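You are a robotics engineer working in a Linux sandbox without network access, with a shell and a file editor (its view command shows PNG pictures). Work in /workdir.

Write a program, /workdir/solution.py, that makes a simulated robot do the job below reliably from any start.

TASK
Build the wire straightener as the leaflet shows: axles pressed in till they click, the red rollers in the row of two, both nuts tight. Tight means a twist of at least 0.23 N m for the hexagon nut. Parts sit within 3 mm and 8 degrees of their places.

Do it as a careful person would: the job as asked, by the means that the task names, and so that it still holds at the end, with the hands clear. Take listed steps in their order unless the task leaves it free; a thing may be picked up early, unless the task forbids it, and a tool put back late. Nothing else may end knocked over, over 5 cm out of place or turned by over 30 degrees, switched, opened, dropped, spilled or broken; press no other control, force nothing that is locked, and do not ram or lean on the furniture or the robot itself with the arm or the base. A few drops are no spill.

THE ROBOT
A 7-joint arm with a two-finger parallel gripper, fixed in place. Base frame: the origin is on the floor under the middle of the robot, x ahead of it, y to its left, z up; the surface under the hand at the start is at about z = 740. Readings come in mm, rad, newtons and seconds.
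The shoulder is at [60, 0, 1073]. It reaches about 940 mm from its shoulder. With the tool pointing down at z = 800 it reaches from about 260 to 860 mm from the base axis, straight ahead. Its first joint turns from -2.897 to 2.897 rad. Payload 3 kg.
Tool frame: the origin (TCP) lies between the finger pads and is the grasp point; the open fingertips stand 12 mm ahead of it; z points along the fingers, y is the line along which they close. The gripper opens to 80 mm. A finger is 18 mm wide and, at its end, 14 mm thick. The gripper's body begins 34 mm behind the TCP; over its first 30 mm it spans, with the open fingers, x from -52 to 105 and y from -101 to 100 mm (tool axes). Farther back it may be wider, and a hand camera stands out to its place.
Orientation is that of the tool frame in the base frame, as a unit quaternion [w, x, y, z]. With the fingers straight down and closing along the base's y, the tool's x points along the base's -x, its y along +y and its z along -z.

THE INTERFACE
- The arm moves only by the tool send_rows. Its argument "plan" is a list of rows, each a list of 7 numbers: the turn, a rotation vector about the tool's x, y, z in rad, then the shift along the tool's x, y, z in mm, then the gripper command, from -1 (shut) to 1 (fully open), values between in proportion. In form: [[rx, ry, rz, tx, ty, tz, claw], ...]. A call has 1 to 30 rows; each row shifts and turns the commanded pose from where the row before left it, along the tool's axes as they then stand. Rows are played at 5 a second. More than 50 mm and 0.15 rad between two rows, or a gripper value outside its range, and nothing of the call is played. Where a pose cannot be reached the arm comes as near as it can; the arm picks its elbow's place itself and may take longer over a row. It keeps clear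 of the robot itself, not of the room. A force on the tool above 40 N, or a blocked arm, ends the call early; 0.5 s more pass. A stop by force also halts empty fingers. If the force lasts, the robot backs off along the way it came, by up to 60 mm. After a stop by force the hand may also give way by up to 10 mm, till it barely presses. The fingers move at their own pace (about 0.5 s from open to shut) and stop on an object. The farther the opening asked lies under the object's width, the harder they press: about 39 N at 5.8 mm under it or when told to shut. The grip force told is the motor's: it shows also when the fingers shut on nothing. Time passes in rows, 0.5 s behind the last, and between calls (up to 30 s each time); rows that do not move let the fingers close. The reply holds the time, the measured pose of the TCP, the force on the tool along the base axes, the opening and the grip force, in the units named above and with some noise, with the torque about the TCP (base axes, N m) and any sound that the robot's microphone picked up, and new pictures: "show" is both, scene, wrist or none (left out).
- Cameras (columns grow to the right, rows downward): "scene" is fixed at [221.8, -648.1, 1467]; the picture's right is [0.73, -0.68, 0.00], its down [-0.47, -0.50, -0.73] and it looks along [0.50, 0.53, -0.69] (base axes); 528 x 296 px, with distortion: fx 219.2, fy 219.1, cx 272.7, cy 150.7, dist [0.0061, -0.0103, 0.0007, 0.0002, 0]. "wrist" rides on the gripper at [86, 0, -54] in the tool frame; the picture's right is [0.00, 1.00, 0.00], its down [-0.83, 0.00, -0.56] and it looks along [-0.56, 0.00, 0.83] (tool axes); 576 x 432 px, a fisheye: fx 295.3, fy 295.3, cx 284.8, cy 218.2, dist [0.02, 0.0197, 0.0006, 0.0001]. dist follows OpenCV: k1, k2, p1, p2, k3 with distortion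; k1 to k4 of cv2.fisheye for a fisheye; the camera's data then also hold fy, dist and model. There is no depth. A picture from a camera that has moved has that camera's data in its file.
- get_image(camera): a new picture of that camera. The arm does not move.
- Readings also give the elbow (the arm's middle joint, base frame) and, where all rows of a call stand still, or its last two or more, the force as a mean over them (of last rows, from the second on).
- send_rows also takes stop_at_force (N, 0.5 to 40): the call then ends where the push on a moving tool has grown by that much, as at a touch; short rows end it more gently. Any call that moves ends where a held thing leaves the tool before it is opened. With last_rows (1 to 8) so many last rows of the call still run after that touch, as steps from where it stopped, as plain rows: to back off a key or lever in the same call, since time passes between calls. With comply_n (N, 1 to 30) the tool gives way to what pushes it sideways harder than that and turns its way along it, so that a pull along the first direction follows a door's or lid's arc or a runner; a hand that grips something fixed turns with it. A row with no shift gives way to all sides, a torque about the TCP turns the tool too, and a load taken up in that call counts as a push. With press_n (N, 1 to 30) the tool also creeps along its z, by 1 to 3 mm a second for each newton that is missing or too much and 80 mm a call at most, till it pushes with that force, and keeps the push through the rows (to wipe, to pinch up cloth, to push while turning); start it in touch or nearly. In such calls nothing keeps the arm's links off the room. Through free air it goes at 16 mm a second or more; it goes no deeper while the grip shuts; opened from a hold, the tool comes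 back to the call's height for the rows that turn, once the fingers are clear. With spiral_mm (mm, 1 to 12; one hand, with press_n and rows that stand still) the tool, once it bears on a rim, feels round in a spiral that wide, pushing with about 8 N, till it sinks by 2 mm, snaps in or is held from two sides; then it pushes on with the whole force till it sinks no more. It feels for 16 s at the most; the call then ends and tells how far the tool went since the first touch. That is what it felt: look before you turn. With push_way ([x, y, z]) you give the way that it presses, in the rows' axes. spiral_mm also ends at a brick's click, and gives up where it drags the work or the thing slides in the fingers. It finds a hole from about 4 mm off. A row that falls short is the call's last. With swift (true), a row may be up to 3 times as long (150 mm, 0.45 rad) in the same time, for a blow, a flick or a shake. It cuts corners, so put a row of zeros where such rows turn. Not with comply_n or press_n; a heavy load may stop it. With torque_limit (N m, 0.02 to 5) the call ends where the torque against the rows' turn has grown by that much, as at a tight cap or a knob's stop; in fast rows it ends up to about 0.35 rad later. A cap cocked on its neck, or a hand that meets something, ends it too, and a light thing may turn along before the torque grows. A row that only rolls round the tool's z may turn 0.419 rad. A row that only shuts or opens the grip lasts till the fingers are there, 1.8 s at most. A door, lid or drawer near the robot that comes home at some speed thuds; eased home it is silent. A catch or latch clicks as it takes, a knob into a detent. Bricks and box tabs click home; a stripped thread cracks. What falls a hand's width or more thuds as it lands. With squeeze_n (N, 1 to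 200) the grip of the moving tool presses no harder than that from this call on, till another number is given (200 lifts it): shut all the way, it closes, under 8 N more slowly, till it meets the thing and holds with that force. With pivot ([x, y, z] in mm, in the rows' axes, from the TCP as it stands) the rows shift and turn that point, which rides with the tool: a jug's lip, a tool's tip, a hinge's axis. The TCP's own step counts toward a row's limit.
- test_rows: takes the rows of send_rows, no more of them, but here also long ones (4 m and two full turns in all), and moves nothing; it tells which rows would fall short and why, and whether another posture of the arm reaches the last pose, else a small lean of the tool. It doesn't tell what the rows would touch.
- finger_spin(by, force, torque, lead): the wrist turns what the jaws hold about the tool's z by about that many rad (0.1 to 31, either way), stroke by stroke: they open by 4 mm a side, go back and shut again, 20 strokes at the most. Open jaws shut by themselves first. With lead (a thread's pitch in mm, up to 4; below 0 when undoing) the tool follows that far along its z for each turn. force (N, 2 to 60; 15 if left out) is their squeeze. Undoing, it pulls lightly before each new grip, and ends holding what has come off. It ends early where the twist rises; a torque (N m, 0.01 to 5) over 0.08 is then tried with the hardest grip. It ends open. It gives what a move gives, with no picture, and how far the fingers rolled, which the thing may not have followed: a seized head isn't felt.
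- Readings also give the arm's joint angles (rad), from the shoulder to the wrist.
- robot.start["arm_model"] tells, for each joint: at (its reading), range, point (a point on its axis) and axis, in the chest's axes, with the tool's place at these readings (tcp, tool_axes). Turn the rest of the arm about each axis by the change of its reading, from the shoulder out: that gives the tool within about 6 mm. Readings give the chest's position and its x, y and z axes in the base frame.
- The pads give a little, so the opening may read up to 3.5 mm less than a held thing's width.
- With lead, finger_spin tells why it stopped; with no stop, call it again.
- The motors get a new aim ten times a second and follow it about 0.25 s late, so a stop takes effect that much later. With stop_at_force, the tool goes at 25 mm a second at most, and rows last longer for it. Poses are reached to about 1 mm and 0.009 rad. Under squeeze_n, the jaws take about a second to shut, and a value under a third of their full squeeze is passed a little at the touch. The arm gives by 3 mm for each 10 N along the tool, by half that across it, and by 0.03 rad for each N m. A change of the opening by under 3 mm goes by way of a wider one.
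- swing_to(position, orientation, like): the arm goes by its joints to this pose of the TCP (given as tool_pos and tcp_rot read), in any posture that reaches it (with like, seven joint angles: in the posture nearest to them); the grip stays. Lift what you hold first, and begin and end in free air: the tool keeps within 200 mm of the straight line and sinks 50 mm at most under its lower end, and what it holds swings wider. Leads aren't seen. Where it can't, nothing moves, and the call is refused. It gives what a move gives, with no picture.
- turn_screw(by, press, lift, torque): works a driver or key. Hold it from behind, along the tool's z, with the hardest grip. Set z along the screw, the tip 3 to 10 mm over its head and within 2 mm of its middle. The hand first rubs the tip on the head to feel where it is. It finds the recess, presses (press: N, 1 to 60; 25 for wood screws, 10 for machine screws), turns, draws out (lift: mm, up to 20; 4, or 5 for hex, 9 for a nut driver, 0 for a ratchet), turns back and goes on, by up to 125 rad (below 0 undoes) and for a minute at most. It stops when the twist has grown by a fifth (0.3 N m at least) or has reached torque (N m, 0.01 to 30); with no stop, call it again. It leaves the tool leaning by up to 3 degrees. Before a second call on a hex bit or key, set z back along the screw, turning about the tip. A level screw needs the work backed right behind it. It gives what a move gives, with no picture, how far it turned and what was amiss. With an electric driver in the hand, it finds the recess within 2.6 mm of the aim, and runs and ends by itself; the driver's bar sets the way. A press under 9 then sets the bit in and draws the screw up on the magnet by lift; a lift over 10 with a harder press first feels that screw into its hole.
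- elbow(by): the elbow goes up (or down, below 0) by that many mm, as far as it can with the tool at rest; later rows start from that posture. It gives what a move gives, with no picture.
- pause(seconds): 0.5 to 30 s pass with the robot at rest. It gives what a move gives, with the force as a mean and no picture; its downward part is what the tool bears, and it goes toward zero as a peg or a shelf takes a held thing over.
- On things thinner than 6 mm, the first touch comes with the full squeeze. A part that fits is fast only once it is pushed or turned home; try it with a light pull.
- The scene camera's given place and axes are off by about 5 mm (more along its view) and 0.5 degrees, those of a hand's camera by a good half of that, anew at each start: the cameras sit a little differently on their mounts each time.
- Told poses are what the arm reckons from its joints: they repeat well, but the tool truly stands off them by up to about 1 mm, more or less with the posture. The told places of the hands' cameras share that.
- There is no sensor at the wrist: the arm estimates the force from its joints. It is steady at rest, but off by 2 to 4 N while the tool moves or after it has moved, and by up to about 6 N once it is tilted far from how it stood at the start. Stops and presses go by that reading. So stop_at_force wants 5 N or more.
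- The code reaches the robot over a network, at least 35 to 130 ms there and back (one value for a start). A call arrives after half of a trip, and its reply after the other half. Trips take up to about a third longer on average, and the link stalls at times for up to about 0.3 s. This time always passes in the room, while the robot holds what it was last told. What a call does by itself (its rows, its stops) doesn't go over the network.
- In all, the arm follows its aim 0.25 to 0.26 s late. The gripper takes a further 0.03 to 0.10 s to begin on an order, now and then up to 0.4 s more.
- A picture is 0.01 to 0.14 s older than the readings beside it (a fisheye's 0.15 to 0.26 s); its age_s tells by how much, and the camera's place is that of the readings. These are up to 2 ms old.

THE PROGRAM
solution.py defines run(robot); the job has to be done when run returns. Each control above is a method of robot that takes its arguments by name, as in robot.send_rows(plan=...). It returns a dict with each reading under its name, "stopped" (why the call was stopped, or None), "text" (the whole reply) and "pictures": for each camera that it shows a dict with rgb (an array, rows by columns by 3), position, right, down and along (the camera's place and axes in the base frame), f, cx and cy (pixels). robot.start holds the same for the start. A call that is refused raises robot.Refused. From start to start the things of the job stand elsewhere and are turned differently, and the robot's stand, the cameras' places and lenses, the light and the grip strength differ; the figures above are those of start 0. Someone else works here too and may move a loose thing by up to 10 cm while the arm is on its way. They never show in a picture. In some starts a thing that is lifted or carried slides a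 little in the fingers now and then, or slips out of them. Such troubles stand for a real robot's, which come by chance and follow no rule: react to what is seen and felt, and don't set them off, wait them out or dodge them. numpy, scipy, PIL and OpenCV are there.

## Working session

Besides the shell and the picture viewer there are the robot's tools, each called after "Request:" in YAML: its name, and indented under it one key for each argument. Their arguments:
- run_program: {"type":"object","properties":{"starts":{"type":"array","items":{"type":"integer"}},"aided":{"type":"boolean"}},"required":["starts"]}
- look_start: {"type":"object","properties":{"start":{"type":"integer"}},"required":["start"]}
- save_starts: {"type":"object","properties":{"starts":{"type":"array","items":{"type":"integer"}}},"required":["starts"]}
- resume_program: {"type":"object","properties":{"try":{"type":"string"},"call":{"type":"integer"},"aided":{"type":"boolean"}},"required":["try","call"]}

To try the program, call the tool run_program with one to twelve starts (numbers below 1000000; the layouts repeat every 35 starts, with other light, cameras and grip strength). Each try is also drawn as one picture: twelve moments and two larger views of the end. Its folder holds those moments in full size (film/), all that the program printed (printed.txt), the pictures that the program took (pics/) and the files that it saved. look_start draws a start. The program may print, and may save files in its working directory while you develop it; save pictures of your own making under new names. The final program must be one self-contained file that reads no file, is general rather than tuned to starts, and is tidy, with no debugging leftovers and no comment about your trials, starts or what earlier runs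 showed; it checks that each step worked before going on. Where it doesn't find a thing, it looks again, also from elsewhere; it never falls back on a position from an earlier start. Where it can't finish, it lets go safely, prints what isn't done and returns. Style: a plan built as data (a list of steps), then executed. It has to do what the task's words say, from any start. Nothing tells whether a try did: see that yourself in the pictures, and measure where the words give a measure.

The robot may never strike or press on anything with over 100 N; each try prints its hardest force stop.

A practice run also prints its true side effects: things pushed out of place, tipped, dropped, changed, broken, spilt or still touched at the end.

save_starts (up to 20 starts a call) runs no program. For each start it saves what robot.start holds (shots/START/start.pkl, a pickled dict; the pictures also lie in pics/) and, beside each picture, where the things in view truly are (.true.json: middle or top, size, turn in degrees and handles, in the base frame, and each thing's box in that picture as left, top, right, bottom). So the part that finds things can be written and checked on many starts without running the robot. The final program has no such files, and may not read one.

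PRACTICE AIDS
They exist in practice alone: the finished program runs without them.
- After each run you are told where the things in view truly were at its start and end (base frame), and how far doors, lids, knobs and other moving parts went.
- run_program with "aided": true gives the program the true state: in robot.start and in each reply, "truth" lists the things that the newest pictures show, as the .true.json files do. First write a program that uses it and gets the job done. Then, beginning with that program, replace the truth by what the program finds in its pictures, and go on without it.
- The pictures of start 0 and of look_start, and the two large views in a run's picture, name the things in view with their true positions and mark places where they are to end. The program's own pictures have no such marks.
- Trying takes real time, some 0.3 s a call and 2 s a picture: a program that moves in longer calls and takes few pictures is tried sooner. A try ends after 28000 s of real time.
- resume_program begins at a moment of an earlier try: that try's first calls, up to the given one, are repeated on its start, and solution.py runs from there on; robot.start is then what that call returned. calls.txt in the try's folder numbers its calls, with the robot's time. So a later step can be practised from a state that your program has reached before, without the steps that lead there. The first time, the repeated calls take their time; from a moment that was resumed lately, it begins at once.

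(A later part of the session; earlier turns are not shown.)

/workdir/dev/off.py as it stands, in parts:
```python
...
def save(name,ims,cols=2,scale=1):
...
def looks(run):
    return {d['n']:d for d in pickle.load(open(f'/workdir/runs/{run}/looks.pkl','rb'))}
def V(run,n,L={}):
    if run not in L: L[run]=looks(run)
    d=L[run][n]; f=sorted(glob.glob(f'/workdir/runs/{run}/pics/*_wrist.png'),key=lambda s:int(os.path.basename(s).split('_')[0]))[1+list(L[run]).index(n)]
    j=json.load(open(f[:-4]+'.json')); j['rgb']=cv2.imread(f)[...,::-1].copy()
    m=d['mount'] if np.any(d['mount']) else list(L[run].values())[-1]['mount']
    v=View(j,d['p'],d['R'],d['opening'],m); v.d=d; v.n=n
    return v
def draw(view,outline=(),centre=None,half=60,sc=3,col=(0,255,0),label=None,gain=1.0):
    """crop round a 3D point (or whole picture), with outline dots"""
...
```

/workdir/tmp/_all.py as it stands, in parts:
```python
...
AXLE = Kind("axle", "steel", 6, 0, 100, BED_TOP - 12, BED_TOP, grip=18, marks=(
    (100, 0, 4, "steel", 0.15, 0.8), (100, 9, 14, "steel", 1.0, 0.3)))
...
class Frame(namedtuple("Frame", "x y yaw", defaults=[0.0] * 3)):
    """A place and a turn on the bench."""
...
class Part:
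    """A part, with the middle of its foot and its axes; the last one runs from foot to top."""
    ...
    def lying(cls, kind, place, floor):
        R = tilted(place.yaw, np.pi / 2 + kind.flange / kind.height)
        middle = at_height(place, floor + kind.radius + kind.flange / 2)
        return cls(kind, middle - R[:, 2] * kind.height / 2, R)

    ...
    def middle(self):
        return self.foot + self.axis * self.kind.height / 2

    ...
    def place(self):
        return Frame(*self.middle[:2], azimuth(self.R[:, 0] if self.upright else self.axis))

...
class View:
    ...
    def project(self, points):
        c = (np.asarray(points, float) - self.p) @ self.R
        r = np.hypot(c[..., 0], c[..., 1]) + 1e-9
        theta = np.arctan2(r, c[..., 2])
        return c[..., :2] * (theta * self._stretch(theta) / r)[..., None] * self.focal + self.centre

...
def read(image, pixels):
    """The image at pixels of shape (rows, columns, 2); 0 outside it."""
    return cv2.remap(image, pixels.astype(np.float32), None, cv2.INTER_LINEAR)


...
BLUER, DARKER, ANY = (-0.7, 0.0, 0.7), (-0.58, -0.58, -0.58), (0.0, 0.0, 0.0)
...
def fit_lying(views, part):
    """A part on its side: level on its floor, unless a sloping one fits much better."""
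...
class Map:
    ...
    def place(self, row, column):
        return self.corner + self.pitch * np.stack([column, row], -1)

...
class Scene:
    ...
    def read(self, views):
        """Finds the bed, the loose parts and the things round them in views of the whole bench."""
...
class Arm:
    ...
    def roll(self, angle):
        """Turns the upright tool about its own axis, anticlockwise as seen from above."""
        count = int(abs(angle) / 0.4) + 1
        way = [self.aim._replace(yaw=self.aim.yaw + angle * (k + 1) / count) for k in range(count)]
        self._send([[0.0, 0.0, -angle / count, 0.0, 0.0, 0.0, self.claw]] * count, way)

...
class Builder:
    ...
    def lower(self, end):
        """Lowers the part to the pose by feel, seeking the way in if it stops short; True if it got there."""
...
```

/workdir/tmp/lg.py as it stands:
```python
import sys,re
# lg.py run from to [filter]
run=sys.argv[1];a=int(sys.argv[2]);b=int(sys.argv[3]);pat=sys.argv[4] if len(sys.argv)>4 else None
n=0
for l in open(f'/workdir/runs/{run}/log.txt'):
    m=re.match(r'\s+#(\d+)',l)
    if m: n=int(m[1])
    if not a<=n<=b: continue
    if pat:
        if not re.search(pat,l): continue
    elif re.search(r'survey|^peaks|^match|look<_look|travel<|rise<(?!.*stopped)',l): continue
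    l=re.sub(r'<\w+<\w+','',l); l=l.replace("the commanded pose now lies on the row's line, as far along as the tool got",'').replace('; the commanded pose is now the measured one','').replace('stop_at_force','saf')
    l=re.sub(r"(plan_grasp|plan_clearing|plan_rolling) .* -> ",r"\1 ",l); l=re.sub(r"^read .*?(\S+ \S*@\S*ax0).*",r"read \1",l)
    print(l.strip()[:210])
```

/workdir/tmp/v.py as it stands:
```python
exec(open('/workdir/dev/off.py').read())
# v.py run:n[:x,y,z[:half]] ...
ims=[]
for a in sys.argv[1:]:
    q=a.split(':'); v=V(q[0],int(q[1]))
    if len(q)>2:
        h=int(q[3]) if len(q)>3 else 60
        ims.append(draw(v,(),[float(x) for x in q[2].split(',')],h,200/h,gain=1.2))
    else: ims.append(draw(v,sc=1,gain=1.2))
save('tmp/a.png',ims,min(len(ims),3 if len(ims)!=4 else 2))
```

View /workdir/tmp/a.png

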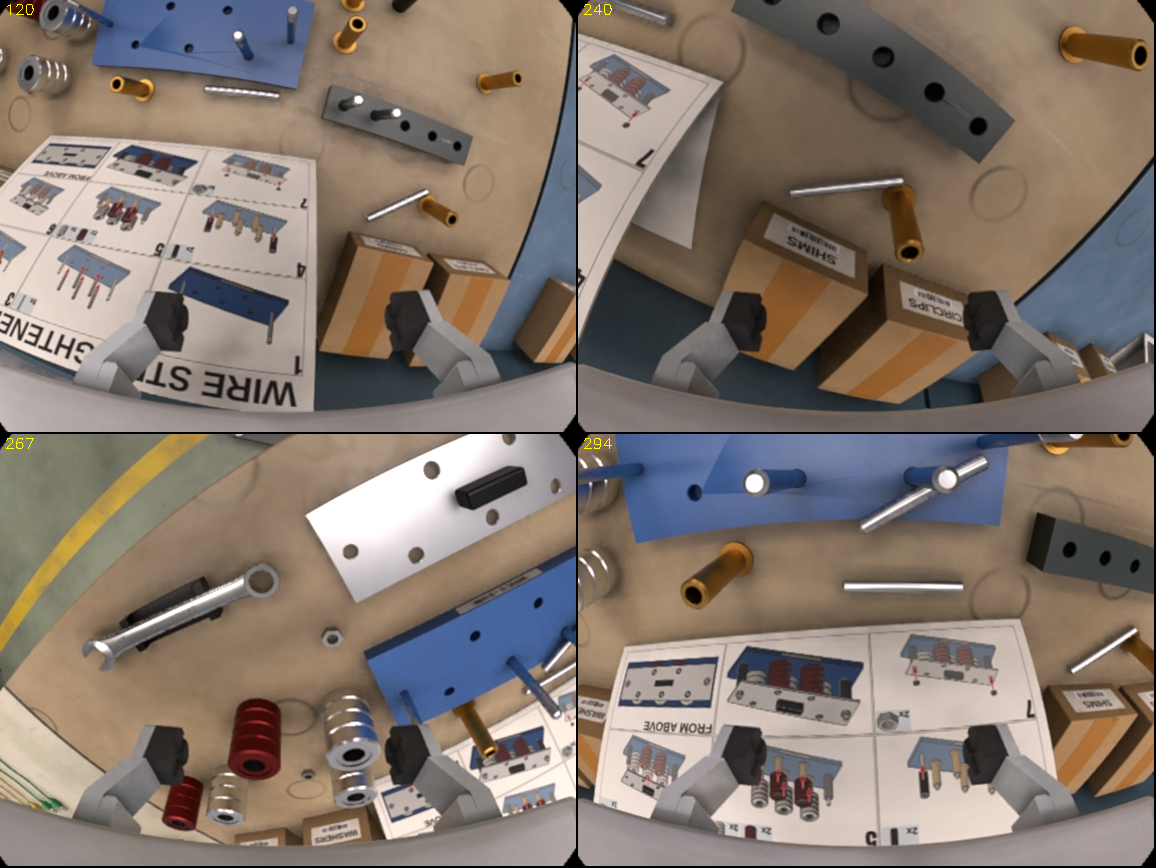

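```bash
cd /workdir; python3 tmp/lg.py 022_start3 360 645 'fit_held|^pick|^park|line_up|^lower|press_home|fit_bed|#5[45]|#56[0-8]|#6[34]' | cut -c1-200 | head -70
```

```text
fit_bed [[V345 V347 V349 V351 V353 V355 V357 V359 V361 V363] (514.1,-9.0,270.1) [[-40.0, -29.0], [40.0, -29.0]] [5 3 2]] -> [(514.4,-9.0,270.1) 0.89]
pick [ bronze liner@(685.2,362.5,0.0) [7.46 Pose([685.0, 363.9, 800.0],0.00,0.00) 38.00 Hold(bronze liner,[0.0, 0.0, 60.0],-0.000)]] -> True Hold(bronze liner,[-0.54, 0.0, 59.2],-0.000)
fit_held [V401 bronze liner@(379.6,-528.4,-60.0)z883] -> [bronze liner@(379.4,-529.2,-60.0)z882 0.63]
park [] -> None
pick [ axle@(691.7,311.5,127.1)ax0.000 [68.66 Pose([680.3, 339.7, 755.8],2.46,0.50) 30.00 Hold(axle,[65.51, -0.0, 46.95],-1.071)]] -> True Hold(axle,[80.19, 0.0, 41.45],-1.196) cpu1.6
fit_held [V456 axle@(402.7,495.6,-149.9)z952ax0.002] -> [axle@(402.4,495.7,-149.9)z950ax0.016 0.93]
park [] -> None  cpu6.9
pick [ axle@(403.3,494.9,-149.8)z739ax-0.000 [29.27 Pose([383.4, 484.7, 756.0],3.67,0.62) 30.00 Hold(axle,[52.55, 0.0, 50.21],-0.946)]] -> True Hold(axle,[52.48, -0.0, 50.95],-0.946)
fit_held [V517 axle@(387.1,407.4,30.2)z895] -> [axle@(385.4,407.4,30.2)z895 0.80]
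park [] -> None
pick [ axle@(387.2,409.2,29.7) [6.84 Pose([386.8, 408.9, 822.0],0.78,0.00) 30.00 Hold(axle,[0.0, 0.0, 82.0],-0.000)]] -> True Hold(axle,[-0.12, 0.0, 82.3],-0.000)
#534 t894.2 travel n21  p[485.6, 31.1, 964.7] F[1.6, -0.8, -2.9] Mz-0.04 o11.5 g30.1
#535 t895.0 look n1  p[485.6, 31.1, 964.5] F[2.3, 0.7, -2.9] Mz0.0 o11.5 g30.0
fit_held [V535 axle@(485.8,31.1,14.9)z882] -> [axle@(485.6,31.5,14.9)z882 0.93]
fit_bed [[V535] (514.4,-9.0,270.1) [[-40.0, -29.0], [40.0, -29.0]] [5 3 2]] -> [(514.1,-9.2,270.2) 0.91]
#536 t896.1 line_up n1  p[484.7, 30.3, 965.3] F[2.8, -0.2, -2.9] Mz-0.13 o11.5 g30.1
#537 t897.9 line_up n6  p[484.9, 30.3, 845.7] F[0.9, -1.3, -2.7] Mz0.09 o11.5 g29.9
line_up [ [axle [-40.0, -29.0]]] -> Pose([484.9, 30.2, 828.5],0.26,-0.01)
lower [ Pose([484.9, 30.2, 828.5],0.26,-0.01)] -> True
#539 t901.1 press n6 {'press_n': 22} p[485.6, 30.3, 827.3] F[0.6, -1.2, 23.1] Mz0.09 o11.5 g30.1
#540 t903.0 press n6 {'press_n': 30} p[486.3, 30.3, 820.2] F[1.4, -1.6, 22.1] Mz-0.01 o11.7 g29.6
#541 t904.8 press n6 {'press_n': 2} p[485.9, 30.1, 820.3] F[3.5, -0.2, 1.6] Mz0.07 o11.5 g30.3
#542 t906.9 press_home n7 {'saf': 6} p[485.6, 30.2, 825.0] F[1.2, -1.5, -1.9] Mz-0.14 o11.5 g30.2
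press_home [] -> False
#544 t909.1 rise n7  p[486.1, 31.0, 963.8] F[-0.3, -2.3, -1.8] Mz-0.12 o11.5 g30.5
#545 t910.1 travel n2  p[485.3, 31.4, 963.9] F[-0.4, -0.6, -3.1] Mz-0.17 o11.5 g29.9
#546 t911.0 look n1  p[485.4, 31.3, 963.8] F[0.0, -0.3, -2.7] Mz-0.17 o11.5 g30.0
fit_held [V546 axle@(485.3,31.6,14.9)z881] -> [axle@(486.7,32.1,14.9)z883 0.97]
fit_bed [[V546] (514.1,-9.2,270.2) [[-40.0, -29.0], [40.0, -29.0]] [5 3 2]] -> [(514.1,-9.1,270.2) 0.93]
#547 t912.0 line_up n1  p[485.1, 30.4, 962.7] F[1.7, -0.8, -3.2] Mz-0.01 o11.5 g30.0
#548 t913.8 line_up n6  p[484.6, 30.9, 843.9] F[2.3, -0.7, -1.7] Mz-0.01 o11.5 g29.8
line_up [ [axle [-40.0, -29.0]]] -> Pose([484.8, 30.2, 826.9],0.26,0.04)
#549 t915.3 lower n4 {'saf': 8} p[485.3, 30.4, 833.2] F[1.7, -1.5, -0.7] Mz0.11 o11.5 g29.7 stopped in row 4: the force on the tool changed by as much as was asked;
#550 t922.1 press n6 {'press_n': 8, 'spiral_mm': 5} p[489.1, 31.3, 819.9] F[2.0, -1.9, -0.1] Mz0.09 o11.5 g30.1 the tool went since the first touch: [3.7, 0.8, -13.0] ; stopped in row 6: it sank and b
#551 t922.9 lower n1 {'saf': 8} p[489.0, 31.2, 824.9] F[1.5, -0.8, -2.0] Mz-0.15 o11.5 g30.0
lower [ Pose([484.8, 30.2, 826.9],0.26,0.04)] -> True
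#552 t924.8 press n6 {'press_n': 22} p[490.0, 31.6, 819.8] F[1.3, -1.2, 21.3] Mz0.07 o11.5 g30.1
#553 t926.6 press n6 {'press_n': 30} p[490.5, 32.0, 814.3] F[2.7, -1.0, 24.3] Mz0.14 o11.5 g29.7
#554 t928.5 press n6 {'press_n': 2} p[489.9, 31.7, 814.4] F[4.5, 0.1, 2.1] Mz0.06 o11.5 g29.5
#555 t930.5 press_home n7 {'saf': 6} p[489.3, 31.3, 819.1] F[2.1, -0.4, -2.2] Mz-0.23 o11.5 g30.4
press_home [] -> False
#557 t932.9 rise n7  p[489.7, 31.4, 962.3] F[0.9, -1.6, -1.5] Mz-0.2 o11.5 g30.1
#558 t934.0 travel n2  p[485.2, 29.6, 962.0] F[1.5, -0.7, -1.3] Mz-0.1 o11.5 g30.1
#559 t934.8 look n1  p[485.1, 29.7, 961.9] F[1.8, -0.9, -1.0] Mz-0.1 o11.5 g30.1
fit_held [V559 axle@(485.0,30.2,14.9)z881] -> [axle@(484.4,30.1,14.9)z889 0.98]
fit_bed [[V559] (514.1,-9.1,270.2) [[-40.0, -29.0], [40.0, -29.0]] [5 3 2]] -> [(513.9,-9.2,270.2) 0.94]
#560 t935.8 line_up n1  p[484.9, 29.7, 954.3] F[0.7, -0.9, -2.5] Mz0.1 o11.5 g30.2
#561 t937.7 line_up n6  p[483.8, 29.4, 835.6] F[1.2, 0.0, -0.3] Mz-0.01 o11.5 g29.4
line_up [ [axle [-40.0, -29.0]]] -> Pose([484.7, 30.0, 818.4],0.26,0.01)
#562 t939.0 lower n4 {'saf': 8} p[484.2, 30.7, 827.3] F[1.0, -1.0, -0.4] Mz0.01 o11.5 g30.8 stopped in row 4: the force on the tool changed by as much as was asked;
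#563 t945.4 press n6 {'press_n': 8, 'spiral_mm': 5} p[488.7, 30.6, 814.1] F[0.7, -1.9, -0.5] Mz0.0 o11.5 g30.7 the tool went since the first touch: [4.2, 0.7, -13.1] ; stopped in row 6: it sank and be
#564 t946.3 lower n1 {'saf': 8} p[488.4, 30.7, 816.0] F[1.3, -1.3, -2.8] Mz-0.07 o11.5 g30.5
lower [ Pose([484.7, 30.0, 818.4],0.26,0.01)] -> True
#565 t948.1 press n6 {'press_n': 22} p[489.1, 31.3, 813.9] F[-0.3, -1.8, 20.4] Mz-0.03 o11.5 g30.2
#566 t950.0 press n6 {'press_n': 30} p[490.0, 31.4, 810.7] F[0.3, -1.9, 27.5] Mz0.14 o11.5 g30.1
#567 t951.9 press n6 {'press_n': 2} p[489.8, 31.3, 810.8] F[2.8, -0.4, 1.2] Mz0.16 o11.5 g30.2
#568 t953.9 press_home n7 {'saf': 6} p[489.0, 30.9, 815.3] F[4.1, 0.8, -1.8] Mz-0.17 o11.5 g30.5
press_home [] -> False
fit_held [V572 axle@(339.0,448.7,59.9)z879] -> [axle@(338.4,448.6,59.9)z883 1.00]
park [] -> None
fit_bed [[V579 V581 V583 V585 V587 V589 V591 V593 V595 V597] (513.9,-9.2,270.2) [[-40.0, -29.0], [40.0, -29.0]] [5 3 2]] -> [(514.2,-9.1,270.1) 0.84]
pick [ axle@(338.2,445.8,0.0) [6.72 Pose([337.1, 445.5, 822.0],1.05,0.00) 30.00 Hold(axle,[0.0, 0.0, 82.0],-0.000)]] -> True Hold(axle,[0.32, 0.0, 81.9],-0.000)
#610 t1042.0 travel n24  p[484.6, 31.2, 964.1] F[0.1, -1.2, -2.8] Mz0.01 o11.5 g29.9
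#611 t1042.9 look n1  p[484.5, 31.2, 963.9] F[0.3, -1.4, -2.8] Mz0.05 o11.5 g30.2
fit_held [V611 axle@(484.2,31.2,14.9)z882] -> [axle@(484.0,31.8,14.9)z882 0.93]
fit_bed [[V611] (514.2,-9.1,270.1) [[-40.0, -29.0], [40.0, -29.0]] [5 3 2]] -> [(514.1,-9.0,270.2) 0.92]
#612 t1043.9 line_up n1  p[484.8, 30.2, 964.0] F[0.2, -0.6, -3.9] Mz-0.04 o11.5 g30.3
#613 t1045.7 line_up n6  p[485.5, 30.3, 845.2] F[1.1, 0.7, -2.1] Mz-0.02 o11.5 g29.6
line_up [ [axle [-40.0, -29.0]]] -> Pose([485.4, 30.4, 828.3],0.26,-0.00)
lower [ Pose([485.4, 30.4, 828.3],0.26,-0.00)] -> True
```

```bash
cd /workdir; python3 - <<'P'
exec(open('/workdir/dev/off.py').read())
r='022_start3'; L=looks(r)
for n in (10,120,413,468,526,535,579,611,650):
    n=min(L,key=lambda k:abs(k-n)); d=L[n]
    print(n)
    for t in d['truth'] or []:
        if 'axle' in t['name']: print('   ',{k:v for k,v in t.items() if k not in('box',)})
P
ls runs/022_start3; grep -n "snap" runs/022_start3/log.txt | cut -c1-170;  grep -n "snap" runs/022_start2/log.txt | cut -c1-170
```

```text
9
    {'name': 'roller axle', 'centre': [593.0, 367.0, 794.0], 'size': [12.0, 12.0, 100.0], 'yaw': -93.0, 'tilt': 0, 'foot_top_z': [744.0, 844.0]}
    {'name': 'roller axle', 'centre': [591.0, 325.0, 794.0], 'size': [12.0, 12.0, 100.0], 'yaw': -93.0, 'tilt': 0, 'foot_top_z': [744.0, 844.0]}
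120
    {'name': 'roller axle', 'centre': [696.0, 312.0, 746.0], 'size': [12.0, 12.0, 100.0], 'yaw': 37.0, 'tilt': 90, 'foot_top_z': [738.0, 754.0]}
    {'name': 'roller axle', 'centre': [544.0, 70.0, 795.0], 'size': [12.0, 12.0, 100.0], 'yaw': 179.0, 'tilt': 0, 'foot_top_z': [745.0, 845.0]}
413
    {'name': 'roller axle', 'centre': [690.0, 308.0, 746.0], 'size': [12.0, 12.0, 100.0], 'yaw': 37.0, 'tilt': 90, 'foot_top_z': [740.0, 753.0]}
    {'name': 'roller axle', 'centre': [544.0, 70.0, 795.0], 'size': [12.0, 12.0, 100.0], 'yaw': 179.0, 'tilt': 0, 'foot_top_z': [745.0, 845.0]}
468
    {'name': 'roller axle', 'centre': [405.0, 495.0, 746.0], 'size': [12.0, 12.0, 100.0], 'yaw': -60.0, 'tilt': 90, 'foot_top_z': [739.0, 753.0]}
    {'name': 'roller axle', 'centre': [544.0, 70.0, 795.0], 'size': [12.0, 12.0, 100.0], 'yaw': 179.0, 'tilt': 0, 'foot_top_z': [745.0, 845.0]}
526
    {'name': 'roller axle', 'centre': [387.0, 408.0, 790.0], 'size': [12.0, 12.0, 100.0], 'yaw': -158.0, 'tilt': 180, 'foot_top_z': [740.0, 840.0]}
    {'name': 'roller axle', 'centre': [544.0, 70.0, 795.0], 'size': [12.0, 12.0, 100.0], 'yaw': 179.0, 'tilt': 0, 'foot_top_z': [745.0, 845.0]}
535
    {'name': 'roller axle', 'centre': [485.0, 31.0, 932.0], 'size': [12.0, 12.0, 100.0], 'yaw': 172.0, 'tilt': 180, 'foot_top_z': [882.0, 982.0]}
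    {'name': 'roller axle', 'centre': [544.0, 70.0, 795.0], 'size': [12.0, 12.0, 100.0], 'yaw': 179.0, 'tilt': 0, 'foot_top_z': [745.0, 845.0]}
579
    {'name': 'roller axle', 'centre': [339.0, 445.0, 790.0], 'size': [12.0, 12.0, 100.0], 'yaw': -143.0, 'tilt': 180, 'foot_top_z': [740.0, 840.0]}
    {'name': 'roller axle', 'centre': [544.0, 70.0, 795.0], 'size': [12.0, 12.0, 100.0], 'yaw': 179.0, 'tilt': 0, 'foot_top_z': [745.0, 845.0]}
611
    {'name': 'roller axle', 'centre': [484.0, 31.0, 932.0], 'size': [12.0, 12.0, 100.0], 'yaw': 171.0, 'tilt': 180, 'foot_top_z': [882.0, 982.0]}
    {'name': 'roller axle', 'centre': [544.0, 70.0, 795.0], 'size': [12.0, 12.0, 100.0], 'yaw': 179.0, 'tilt': 0, 'foot_top_z': [745.0, 845.0]}
649
    {'name': 'roller axle', 'centre': [486.0, 30.0, 795.0], 'size': [12.0, 12.0, 100.0], 'yaw': 170.0, 'tilt': 180, 'foot_top_z': [745.0, 845.0]}
    {'name': 'roller axle', 'centre': [544.0, 70.0, 795.0], 'size': [12.0, 12.0, 100.0], 'yaw': 179.0, 'tilt': 0, 'foot_top_z': [745.0, 845.0]}
calls.txt
film
film.png
log.txt
looks.pkl
pics
printed.txt
solution.py
168:  #89 t162.2 press<press_home<mount n6 {'press_n': 22} p[544.6, 70.2, 826.8] F[-5.4, -3.7, 20.6] Mz-0.15 o11.5 g30.1 heard: snap
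430:  #197 t376.1 lower<mount<carry_out n4 {'stop_at_force': 8} p[542.8, -9.7, 826.9] F[-2.6, -2.3, -0.8] Mz0.02 o11.5 g29.7 heard: snap
166:  #88 t152.7 lower<mount<carry_out n4 {'stop_at_force': 8} p[398.2, -370.5, 826.8] F[-0.3, -1.6, 0.4] Mz-0.02 o11.6 g30.5 heard: snap ; stopped in row 4: the force on
278:  #143 t247.0 lower<mount<carry_out n4 {'stop_at_force': 8} p[342.0, -425.9, 827.2] F[-3.1, 3.1, -0.4] Mz0.09 o11.6 g30.8 heard: snap ; stopped in row 4: the force on
388:  #198 t341.6 lower<mount<carry_out n4 {'stop_at_force': 8} p[285.5, -483.6, 826.7] F[3.2, -2.2, -1.8] Mz-0.09 o11.6 g30.6 heard: snap ; stopped in row 4: the force o
415:  #218 t371.1 lower<mount<carry_out n4 {'stop_at_force': 8} p[328.8, -357.5, 827.1] F[2.4, -4.1, -1.7] Mz0.17 o11.6 g31.3 heard: snap ; stopped in row 4: the force on
444:  #239 t400.3 press<press_home<mount n6 {'press_n': 22} p[271.8, -413.3, 825.5] F[-1.1, 1.7, 19.6] Mz0.09 o11.6 g31.1 heard: snap
```

```bash
cd /workdir; python3 tmp/lg.py 022_start2 0 400 'DROP|^pick|press_home|press n6|^lower|fit_held' | cut -c1-190 | head -60
```

```text
pick [ axle@(647.3,-178.4,0.0) [7.17 Pose([647.1, -178.5, 826.0],0.00,0.00) 30.00 Hold(axle,[0.0, 0.0, 82.0],-0.000)]] -> True Hold(axle,[0.07, 0.0, 82.1],-0.000)
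DROP axle 1
pick [ axle@(544.4,-250.5,0.0) [7.50 Pose([543.9, -250.3, 826.0],0.00,0.00) 30.00 Hold(axle,[0.0, 0.0, 82.0],-0.000)]] -> True Hold(axle,[-0.07, 0.0, 81.5],-0.000)
fit_held [V85 axle@(398.2,-371.0,-75.0)z882] -> [axle@(397.6,-371.0,-75.0)z881 1.00]
lower [ Pose([398.4, -369.9, 828.3],-1.31,-0.00)] -> True
#89 t154.5 press n6 {'press_n': 22} p[398.3, -370.6, 826.8] F[-5.6, 2.4, 22.0] Mz-0.05 o11.6 g30.7
press_home [] -> True
pick [ axle@(509.8,-274.5,0.0) [6.70 Pose([509.2, -274.4, 826.0],-0.52,0.00) 30.00 Hold(axle,[0.0, 0.0, 82.0],-0.000)]] -> True Hold(axle,[0.31, 0.0, 82.2],-0.000)
DROP axle 5
pick [ axle@(577.2,-226.7,0.0) [7.35 Pose([578.0, -226.5, 826.0],0.00,0.00) 30.00 Hold(axle,[0.0, 0.0, 82.0],-0.000)]] -> True Hold(axle,[0.1, 0.0, 81.6],-0.000)
fit_held [V140 axle@(341.8,-427.2,-90.0)z882] -> [axle@(340.9,-427.6,-90.0)z882 0.97]
lower [ Pose([342.1, -426.5, 827.7],-1.57,0.01)] -> True
#144 t248.8 press n6 {'press_n': 22} p[342.0, -426.0, 827.1] F[-6.2, 6.6, 20.0] Mz0.1 o11.6 g30.4
press_home [] -> True
pick [ axle@(425.4,-362.3,0.0)z758 [13.48 Pose([426.2, -362.5, 840.0],-0.26,0.00) 30.00 Hold(axle,[0.0, 0.0, 82.0],-0.000)]] -> True Hold(axle,[0.1, 0.0, 81.5],-0.000)
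DROP axle 6
pick [ axle@(326.7,-455.3,0.0)z758 [8.25 Pose([327.3, -454.5, 840.0],-2.09,0.00) 30.00 Hold(axle,[0.0, 0.0, 82.0],-0.000)]] -> True Hold(axle,[-0.3, 0.0, 81.5],-0.000)
fit_held [V195 axle@(283.7,-483.4,-15.4)z882] -> [axle@(283.5,-482.8,-15.4)z881 0.91]
lower [ Pose([284.0, -483.6, 828.3],-0.26,-0.01)] -> True
#199 t343.4 press n6 {'press_n': 22} p[285.5, -483.8, 826.7] F[2.8, 6.5, 21.3] Mz-0.1 o11.6 g31.7
press_home [] -> True
pick [ axle@(627.3,-207.9,0.0)z770 [14.17 Pose([626.8, -208.3, 852.0],-0.26,0.00) 30.00 Hold(axle,[0.0, 0.0, 82.0],-0.000)]] -> True Hold(axle,[-0.0, 0.0, 81.6],-0.000)
fit_held [V215 axle@(328.3,-357.6,-30.0)z881] -> [axle@(328.1,-357.8,-30.0)z880 0.77]
lower [ Pose([328.1, -356.6, 828.6],-0.52,-0.01)] -> True
#219 t372.9 press n6 {'press_n': 22} p[329.0, -357.7, 827.1] F[-0.9, 2.6, 18.9] Mz0.04 o11.6 g31.0
press_home [] -> True
pick [ axle@(613.5,-202.3,0.0) [6.80 Pose([612.8, -202.7, 826.0],-0.26,0.00) 30.00 Hold(axle,[0.0, 0.0, 82.0],-0.000)]] -> True Hold(axle,[-0.52, 0.0, 80.0],-0.000)
fit_held [V235 axle@(271.1,-413.7,-59.7)z879] -> [axle@(270.5,-413.6,-59.7)z879 0.90]
lower [ Pose([271.5, -412.4, 825.9],-1.05,-0.01)] -> True
#239 t400.3 press n6 {'press_n': 22} p[271.8, -413.3, 825.5] F[-1.1, 1.7, 19.6] Mz0.09 o11.6 g31.1 heard: snap
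press_home [] -> True
pick [ bronze liner@(488.3,-191.7,0.0) [6.82 Pose([487.6, -193.3, 800.0],-0.52,0.00) 38.00 Hold(bronze liner,[0.0, 0.0, 60.0],-0.000)]] -> True Hold(bronze liner,[0.19, 0.0, 60.2],-0.000)
fit_held [V255 bronze liner@(397.3,-369.6,-134.7)z882] -> [bronze liner@(396.1,-369.1,-134.7)z883 0.67]
lower [ Pose([398.1, -370.6, 817.4],-2.36,0.01)] -> True
pick [ bronze liner@(373.0,-125.4,0.0) [6.84 Pose([373.6, -125.3, 800.0],-0.26,0.00) 38.00 Hold(bronze liner,[0.0, 0.0, 60.0],-0.000)]] -> True Hold(bronze liner,[-0.55, 0.0, 59.2],-0.000)
fit_held [V275 bronze liner@(340.3,-427.1,-134.8)z881] -> [bronze liner@(337.8,-427.8,-134.8)z881 0.61]
lower [ Pose([343.0, -425.7, 817.2],-2.36,0.02)] -> True
pick [ bronze liner@(622.7,-66.9,0.0) [6.85 Pose([623.6, -67.3, 800.0],0.00,0.00) 38.00 Hold(bronze liner,[0.0, 0.0, 60.0],-0.000)]] -> True Hold(bronze liner,[0.48, 0.0, 59.1],-0.000)
DROP bronze liner 6
pick [ bronze liner@(440.4,-9.2,0.0) [7.50 Pose([439.6, -11.3, 800.0],0.52,0.00) 38.00 Hold(bronze liner,[0.0, 0.0, 60.0],-0.000)]] -> True Hold(bronze liner,[-0.6, 0.0, 59.9],-0.000)
fit_held [V330 bronze liner@(284.8,-482.9,45.0)z882] -> [bronze liner@(284.7,-482.7,45.0)z882 0.68]
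lower [ Pose([283.6, -483.6, 817.9],0.79,0.00)] -> True
pick [ bronze liner@(436.7,-250.3,0.0) [7.75 Pose([435.6, -251.3, 800.0],-1.31,0.00) 38.00 Hold(bronze liner,[0.0, 0.0, 60.0],-0.000)]] -> True Hold(bronze liner,[-0.2, 0.0, 58.7],-0.000)
DROP bronze liner 4
pick [ bronze liner@(440.5,-249.5,45.0)ax-0.079 [127.43 Pose([441.3, -249.6, 753.0],-2.36,0.00) 38.00 Hold(bronze liner,[-37.88, 0.0, -3.0],1.650)]] -> True Hold(bronze liner,[-33.78, 0.0, 1
fit_held [V390 bronze liner@(673.2,-21.3,-119.9)z928] -> [bronze liner@(673.2,-20.0,-119.9)z931 0.82]
```

```bash
cd /workdir; python3 - <<'P'
exec(open('/workdir/dev/off.py').read())
for r in ('021_start2','021_start3','022_start2'):
    L=looks(r); last=None
    for n,d in L.items():
        if 'line_up' in d['who'] and d['held'] and d['held'][0]=='axle':
            print(r,n,[(t['centre'],t['tilt']) for t in d['truth'] or [] if 'axle' in t['name'] and t['centre'][2]>850])
    os.system(f'grep -c snap runs/{r}/log.txt')
v=V('022_start3',294); v2=V('022_start3',468); v3=V('022_start3',413)
save('tmp/a.png',[draw(v,(),[595,70,746],80,4,gain=1.0),draw(v2,(),[405,495,746],80,4,gain=1.0),draw(V('022_start3',535),(),[485,31,920],80,4)],3)
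P
```

```text
4
0
5
021_start2 50 [([399.0, -373.0, 932.0], 0)]
021_start2 70 [([342.0, -427.0, 930.0], 0)]
021_start2 90 []
021_start2 145 []
022_start2 85 []
022_start2 140 []
022_start2 195 []
022_start2 215 [([328.0, -358.0, 931.0], 0)]
022_start2 235 [([271.0, -414.0, 929.0], 0)]
```

View /workdir/tmp/a.png

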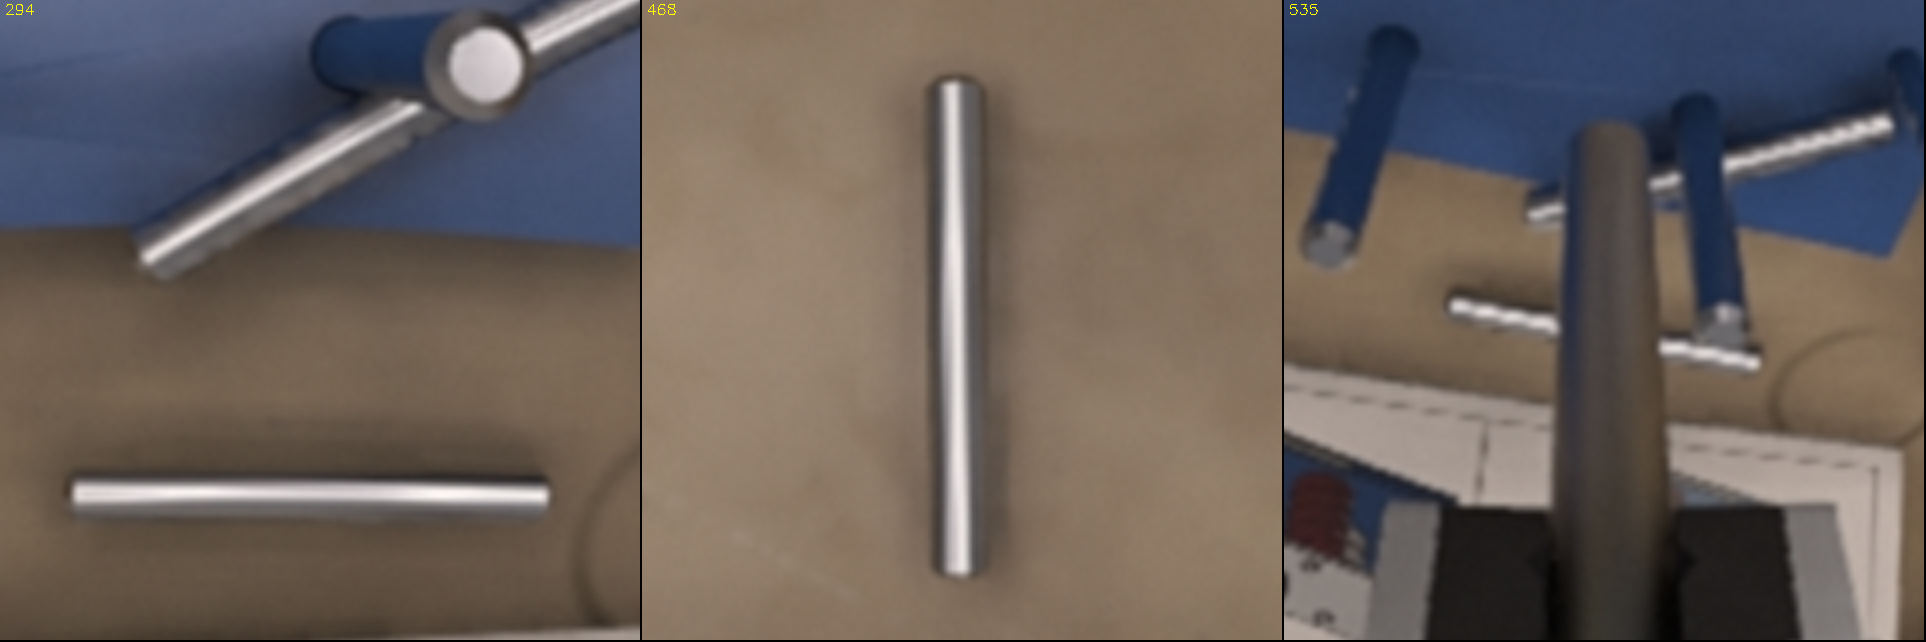

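```bash
cd /workdir; rm -f tmp/a.png; python3 tmp/lg.py 022_start2 690 800 'DROP|SETBACK|plate' | cut -c1-220 | head -30; python3 - <<'P'
exec(open('/workdir/dev/off.py').read())
r='022_start2'; L=looks(r)
for n,d in L.items():
    if 725<n<735: print(n,d['who'],[t for t in d['truth'] or [] if 'plate' in t['name'].lower()])
P
python3 tmp/v.py 022_start2:728 022_start2:730
```

```text
fit_standing [[V694 V692] top plate@(242.6,-272.3,49.7)] -> [top plate@(242.0,-271.8,-131.1) 0.94]
plan_grasp [top plate@(242.0,-271.8,-131.1) [7.06 Pose([242.0, -271.8, 760.0],-0.72,0.00) 78.00 Hold(top plate,[0.0, 0.0, 20.0],-0.000)]]
pick [ top plate@(242.0,-271.8,-131.1) [7.08 Pose([242.6, -272.3, 760.0],-0.70,0.00) 78.00 Hold(top plate,[0.0, 0.0, 20.0],-0.000)]] -> True Hold(top plate,[-0.38, 0.0, 18.2],-0.000)
DROP top plate 4
SETBACK the top plate slipped out of the fingers
read [ [V707 V709 V711 V713 V715 V717 V719 V721 V723 V725]] -> None [top plate@(186.6,-280.3,45.8) nut@(179.6,-529.3,0.0) nut@(139.6,-605.3,0.0)](319.9,-406.1,225.0) cpu5.3
plan_grasp [top plate@(186.6,-280.3,45.8) [7.23 Pose([186.6, -280.3, 760.0],-0.77,0.00) 78.00 Hold(top plate,[0.0, 0.0, 20.0],-0.000)]]
fit_standing [[V730 V728] top plate@(186.6,-280.3,45.8)] -> [top plate@(184.3,-279.4,45.8) 0.26]  cpu2.0
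SETBACK the top plate is not where it seemed to be
fit_standing [[V734 V736 V752] top plate@(186.6,-280.3,45.8)] -> [top plate@(185.4,-278.7,46.0) 0.33]  cpu2.2
read [ [V734 V736 V738 V740 V742 V744 V746 V748 V750 V752]] -> None [top plate@(186.6,-280.3,45.8) nut@(179.6,-529.3,0.0) nut@(139.6,-605.3,0.0)](319.9,-406.2,224.9) cpu7.6
plan_grasp [top plate@(186.6,-280.3,45.8) [7.23 Pose([186.6, -280.3, 760.0],-0.77,0.00) 78.00 Hold(top plate,[0.0, 0.0, 20.0],-0.000)]]
fit_standing [[V757 V755] top plate@(186.6,-280.3,45.8)] -> [top plate@(185.2,-278.2,45.7) 0.26]  cpu1.9
SETBACK the top plate is not where it seemed to be
fit_standing [[V761 V763 V779] top plate@(186.6,-280.3,45.8)] -> [top plate@(185.1,-278.5,45.8) 0.33]  cpu2.5
read [ [V761 V763 V765 V767 V769 V771 V773 V775 V777 V779]] -> None [top plate@(186.6,-280.3,45.8) nut@(179.6,-529.3,0.0) nut@(139.6,-605.3,0.0)](320.1,-406.3,224.9) cpu7.9
plan_grasp [top plate@(186.6,-280.3,45.8) [7.23 Pose([186.6, -280.3, 760.0],-0.77,0.00) 78.00 Hold(top plate,[0.0, 0.0, 20.0],-0.000)]]
fit_standing [[V784 V782] top plate@(186.6,-280.3,45.8)] -> [top plate@(184.0,-279.5,45.9) 0.27]  cpu2.0
SETBACK the top plate is not where it seemed to be
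SETBACK too many setbacks
728 look<look<inspect [{'name': 'top plate', 'centre': [186.0, -278.0, 756.0], 'size': [288.0, 86.0, 28.0], 'yaw': -134.0, 'tilt': 148, 'foot_top_z': [721.0, 791.0]}]
730 look<inspect<pick [{'name': 'top plate', 'centre': [186.0, -278.0, 756.0], 'size': [288.0, 86.0, 28.0], 'yaw': -134.0, 'tilt': 148, 'foot_top_z': [721.0, 791.0]}]
734 look<look<survey [{'name': 'top plate', 'centre': [186.0, -278.0, 756.0], 'size': [288.0, 86.0, 28.0], 'yaw': -134.0, 'tilt': 148, 'foot_top_z': [721.0, 791.0]}]
```

View /workdir/tmp/a.png

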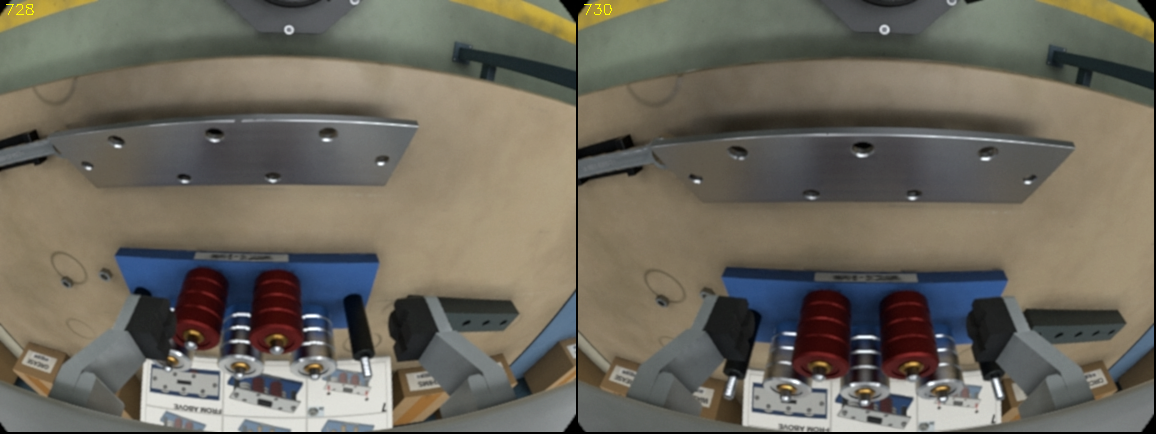

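```bash
cd /workdir; cat tmp/t9.py; cat > tmp/t21.py <<'P'
exec(open('/workdir/dev/off.py').read())
_trace=trace
MODE=[0]
def trace(view, outline, span):
    if MODE[0]==0: return _trace(view,outline,span)
    lines = [view.project(points) for points, _ in outline]
    at = np.vstack(lines)
    along = np.vstack([np.gradient(line, axis=0) for line in lines])
    out = along[:, ::-1] * [-1, 1] / (np.linalg.norm(along, axis=1, keepdims=True) + 1e-9)
    offsets = np.arange(-span - 2, span + 2.01, 0.25)
    probes = at[:, None] + out[:, None] * offsets[:, None]
    fall = -4 * ndimage.gaussian_filter1d(read(view.rgb, probes), 3, axis=1, order=1, mode="nearest")
    if MODE[0]==1: strength=np.abs(fall@np.array(BLUER))*2.5
    if MODE[0]==2:
        fall = -4 * ndimage.gaussian_filter1d(read(view.tones, probes), 2, axis=1, order=1, mode="nearest")
        strength=np.abs(fall[...,0]+fall[...,1])*100
    peak = (strength >= np.roll(strength, 1, 1)) & (strength >= np.roll(strength, -1, 1))
    strength = strength * peak * (np.abs(offsets) <= span)
    best = (strength * (1 - 0.5 * (offsets / span) ** 2)).argmax(1)
    each = np.arange(len(at))
    in_sight = read(view.open, at[None])[0] > 0.9
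    return probes[each, best], out, in_sight, in_sight & (strength[each, best] > 3.5)
r='022_start3'
cases=[((120,122,118),(696,312,127),740),((147,149,145),(696,312,127),740),((411,413),(690,308,127),740),((466,468),(405,495,-150),740),((238,240),(696,312,127),740),
 ((120,118,126),(590,70,92),740),((292,294),(590,70,92),740),((129,131),(590,70,92),740),((292,294),(560,95,120),758),
 ((108,126,110),(451,-14,91),758),((135,153,137),(451,36,91),758),((147,153,149),(569,230,86),770),((55,61,59),(503,-162,0),740),((120,122,126),(569,230,86),770)]
for ns,(x,y,a),z in cases:
    vs=[V(r,n) for n in ns]; s=''
    for m in (0,1,2):
        MODE[0]=m
        f=fit_lying(vs,Part.lying(AXLE,Frame(x+2,y-2,np.radians(a+3)),z)); p=f.found
        s+=f' | ({p.middle[0]:.0f},{p.middle[1]:.0f},{p.middle[2]:.0f},{np.degrees(p.place.yaw):.0f}) {f.support:.2f}'
    print(ns,x,y,a,s)
P
python3 tmp/t21.py
```

```text
exec(open('/workdir/dev/off.py').read())
M=pickle.load(open('tmp/mounts.pkl','rb'))
N={AXLE:'roller axle',LINER:'bronze liner',SPACER:'black spacer tube',RED:'red grooved roller',SILVER:'silver grooved roller',NUT:'',PLATE:'top plate'}
def show(sc,V):
    m=Map(V,sc.bed,780)
    for v in V: v.material=(lambda old,v: (lambda n: v.rgb[...,n] if n in (0,1,2) else old(n)))(v.material,v)
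    im=np.ascontiguousarray(np.dstack([m.share(k,TABLE) for k in range(3)]).astype(np.uint8))
    px=lambda p:((np.array(p[:2])-m.corner)/2).astype(int)
    c=sc.cloud(sc.loose); c=c[np.argsort(c[:,2])]
    for p in c:
        x,y=px(p)
        if 0<=x<m.size and 0<=y<m.size: im[y,x]=(0,255,0) if p[2]<780 else (255,255,0) if p[2]<840 else (255,0,255)
    for p in sc.loose: cv2.putText(im,p.kind.name[:3]+('' if p.upright else ' L'),tuple((px(p.place)+[6,0]).tolist()),0,.4,(255,255,255))
    return im
if __name__=='__main__':
  ims=[]
  for s in M:
    V=views_of(f'012_start{s}',M[s][3:])[-15:]
    t0=time.time()
    sc=Scene(); sc.bed=Frame(*M[s][:3]); sc.read(V)
    print(s,round(time.time()-t0,1),len(sc.loose),len(sc.fixtures),len(sc.room))
    out=[]
    for p in sc.loose:
        T=np.array([t['centre'][:2] for t in truth(s) if t['name']==N[p.kind]]+[[0,0]])
        top=p.foot+p.axis*p.kind.height
        W=sorted(V,key=lambda v:np.linalg.norm(v.p-top)+1e3*(read(v.open,v.project(top[None,None]))[0,0]<1))[:2]
        f,sup=fit_standing(W,p)
        out.append(f"{p.kind.name[:3]} {min(np.linalg.norm(T-f.middle[:2],axis=1).min(),9):.1f}/{sup:.2f}")
    print('  ',' '.join(out))
    ims.append(show(sc,V))
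  save('tmp/a.png',[ims[i] for i in (0,3,4,5)],2)
(120, 122, 118) 696 312 127  | (693,313,746,126) 0.63 | (694,314,746,125) 0.54 | (697,313,746,127) 0.40
(147, 149, 145) 696 312 127  | (694,313,746,126) 0.76 | (696,313,746,128) 0.50 | (696,314,749,128) 0.58
(411, 413) 690 308 127  | (692,312,746,127) 0.60 | (687,308,746,127) 0.55 | (687,308,746,127) 0.52
(466, 468) 405 495 -150  | (404,493,746,-147) 0.60 | (403,495,746,-151) 0.66 | (404,493,746,-150) 0.57
(238, 240) 696 312 127  | (692,310,746,129) 0.58 | (697,314,745,128) 0.59 | (698,314,746,126) 0.57
(120, 118, 126) 590 70 92  | (593,70,746,94) 0.57 | (590,70,746,95) 0.71 | (591,70,746,96) 0.53
(292, 294) 590 70 92  | (582,74,746,90) 0.29 | (582,78,746,89) 0.24 | (582,79,746,89) 0.24
(129, 131) 590 70 92  | (594,70,746,91) 0.60 | (591,70,746,95) 0.57 | (592,70,746,96) 0.47
(292, 294) 560 95 120  | (556,94,764,123) 0.22 | (557,94,764,123) 0.16 | (557,94,764,123) 0.16
(108, 126, 110) 451 -14 91  | (459,-19,764,90) 0.25 | (458,-17,764,90) 0.25 | (458,-20,764,90) 0.25
(135, 153, 137) 451 36 91  | (460,27,764,90) 0.24 | (459,27,764,90) 0.22 | (458,33,764,90) 0.23
(147, 153, 149) 569 230 86  | (569,227,767,89) 0.49 | (567,229,758,90) 0.50 | (570,229,765,89) 0.42
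(55, 61, 59) 503 -162 0  | (512,-164,746,0) 0.36 | (504,-164,746,0) 0.21 | (504,-164,746,0) 0.17
(120, 122, 126) 569 230 86  | (570,226,764,91) 0.49 | (569,230,769,88) 0.47 | (569,230,767,89) 0.48
```

```bash
cd /workdir; ls runs | tr '\n' ' '; echo; for r in runs/01[2-8]*; do [ -f $r/log.txt ] && grep -B2 -H -E "left the tool|leaves|no longer|slipped" $r/log.txt | grep -E "#" | sed -E 's/runs\///; s/\/log.txt.//; s/F\[[^]]*\] Mz[^ ]* //' | cut -c1-190; done | head -50
```

```text
002_start1 004_start0 005_start0 006_start0 007_start0 008_start0 009_start3 010_start0 011_start0 012_start1 012_start2 012_start3 012_start4 012_start5 012_start6 013_start0 014_start0 015_start1 015_start2 016_start1 016_start3 016_start4 016_start5 016_start6 016_start7 017_start0 018_start8 018_start9 019_start8 020_start8 021_start2 021_start3 022_start2 022_start3 
015_start1  #46 t71.0 grip<pick<carry_out n1  p[202.8, 762.9, 834.7] o11.5 
015_start1  #47 t71.8 look<_look<pick n1  p[202.8, 762.9, 834.7] o11.5 
015_start1  #48 t73.8 rise<pick<carry_out n5  p[203.0, 763.0, 976.5] o0.0 stopped in row 5: the held thing left the tool; the commanded pose is now the measured one
015_start1  #85 t128.4 travel<look<mount n14  p[377.7, 560.0, 966.0] o0.0 heard: thud
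015_start1  #86 t129.2 look<_look<look n1  p[377.7, 560.1, 965.9] o0.0 stopped in row 1: the held thing left the tool; the commanded pose is now the measured one
015_start1  #138 t204.0 travel<look<mount n10  p[477.6, 435.9, 965.7] o0.0 heard: thud
015_start1  #139 t204.9 look<_look<look n1  p[477.5, 436.1, 965.9] o0.0 stopped in row 1: the held thing left the tool; the commanded pose is now the measured one
015_start1  #514 t695.7 grip<pick<carry_out n1  p[632.1, 191.1, 805.5] o51.9 
015_start1  #515 t696.5 look<_look<pick n1  p[632.1, 191.1, 805.5] o51.9 
015_start1  #516 t698.5 rise<pick<carry_out n6  p[631.7, 191.0, 969.3] o0.0 stopped in row 6: the held thing left the tool; the commanded pose is now the measured one
015_start2  #463 t596.9 look<_look<look n1  p[340.9, -426.6, 938.5] o51.3 
016_start1  #202 t262.6 rise<pick<carry_out n6  p[174.8, 463.4, 975.8] o0.0 
016_start1  #203 t263.4 rise<survey<recover n3  p[174.7, 464.2, 977.6] o0.0 stopped in row 2: the held thing left the tool; the commanded pose is now the measured one
016_start4  #208 t273.8 grip<pick<carry_out n1  p[108.0, 729.0, 800.0] o20.9 
016_start4  #209 t274.6 look<_look<pick n1  p[107.9, 728.9, 800.0] o20.9 
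016_start4  #210 t276.9 rise<pick<carry_out n6  p[107.3, 728.5, 974.7] o0.0 stopped in row 6: the held thing left the tool; the commanded pose is now the measured one
016_start4  #211 t277.6 rise<survey<recover n3  p[107.4, 728.6, 975.0] o0.0 stopped in row 1: the held thing left the tool; the commanded pose is now the measured one
016_start5  #456 t595.9 grip<pick<carry_out n1  p[627.8, -360.1, 795.3] o51.4 
016_start5  #457 t596.7 look<_look<pick n1  p[627.8, -360.1, 795.3] o51.4 
016_start5  #458 t598.6 rise<pick<carry_out n6  p[627.9, -362.1, 955.7] o0.0 stopped in row 6: the held thing left the tool; the commanded pose is now the measured one
016_start5  #632 t1137.3 grip<pick<carry_out n1  p[762.2, -182.2, 754.4] o16.6 
016_start5  #633 t1138.1 look<_look<pick n1  p[762.3, -182.2, 754.4] o16.6 
016_start5  #634 t1140.5 rise<pick<carry_out n8  p[763.1, -181.8, 963.6] o0.0 stopped in row 8: the held thing left the tool; the commanded pose is now the measured one
016_start6  #423 t557.5 look<_look<inspect n1  p[909.6, 16.0, 899.7] o63.7 
016_start6  #451 t601.8 look<_look<inspect n1  p[909.2, 15.4, 899.8] o79.8 
016_start6  #479 t647.7 look<_look<inspect n1  p[909.2, 15.4, 900.4] o79.8 
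016_start7  #425 t577.6 travel<look<mount n18  p[327.6, 484.5, 975.0] o0.0 heard: thud ; stopped in row 7: the held thing left the tool; the commanded pose is now the measured one
016_start7  #458 t625.8 grip<pick<carry_out n1  p[656.7, 160.0, 796.2] o51.5 
016_start7  #459 t626.6 look<_look<pick n1  p[656.7, 160.0, 796.2] o51.5 
016_start7  #460 t629.2 rise<pick<carry_out n6  p[656.9, 159.6, 975.1] o0.0 heard: thud ; stopped in row 6: the held thing left the tool; the commanded pose is now the measured one
```

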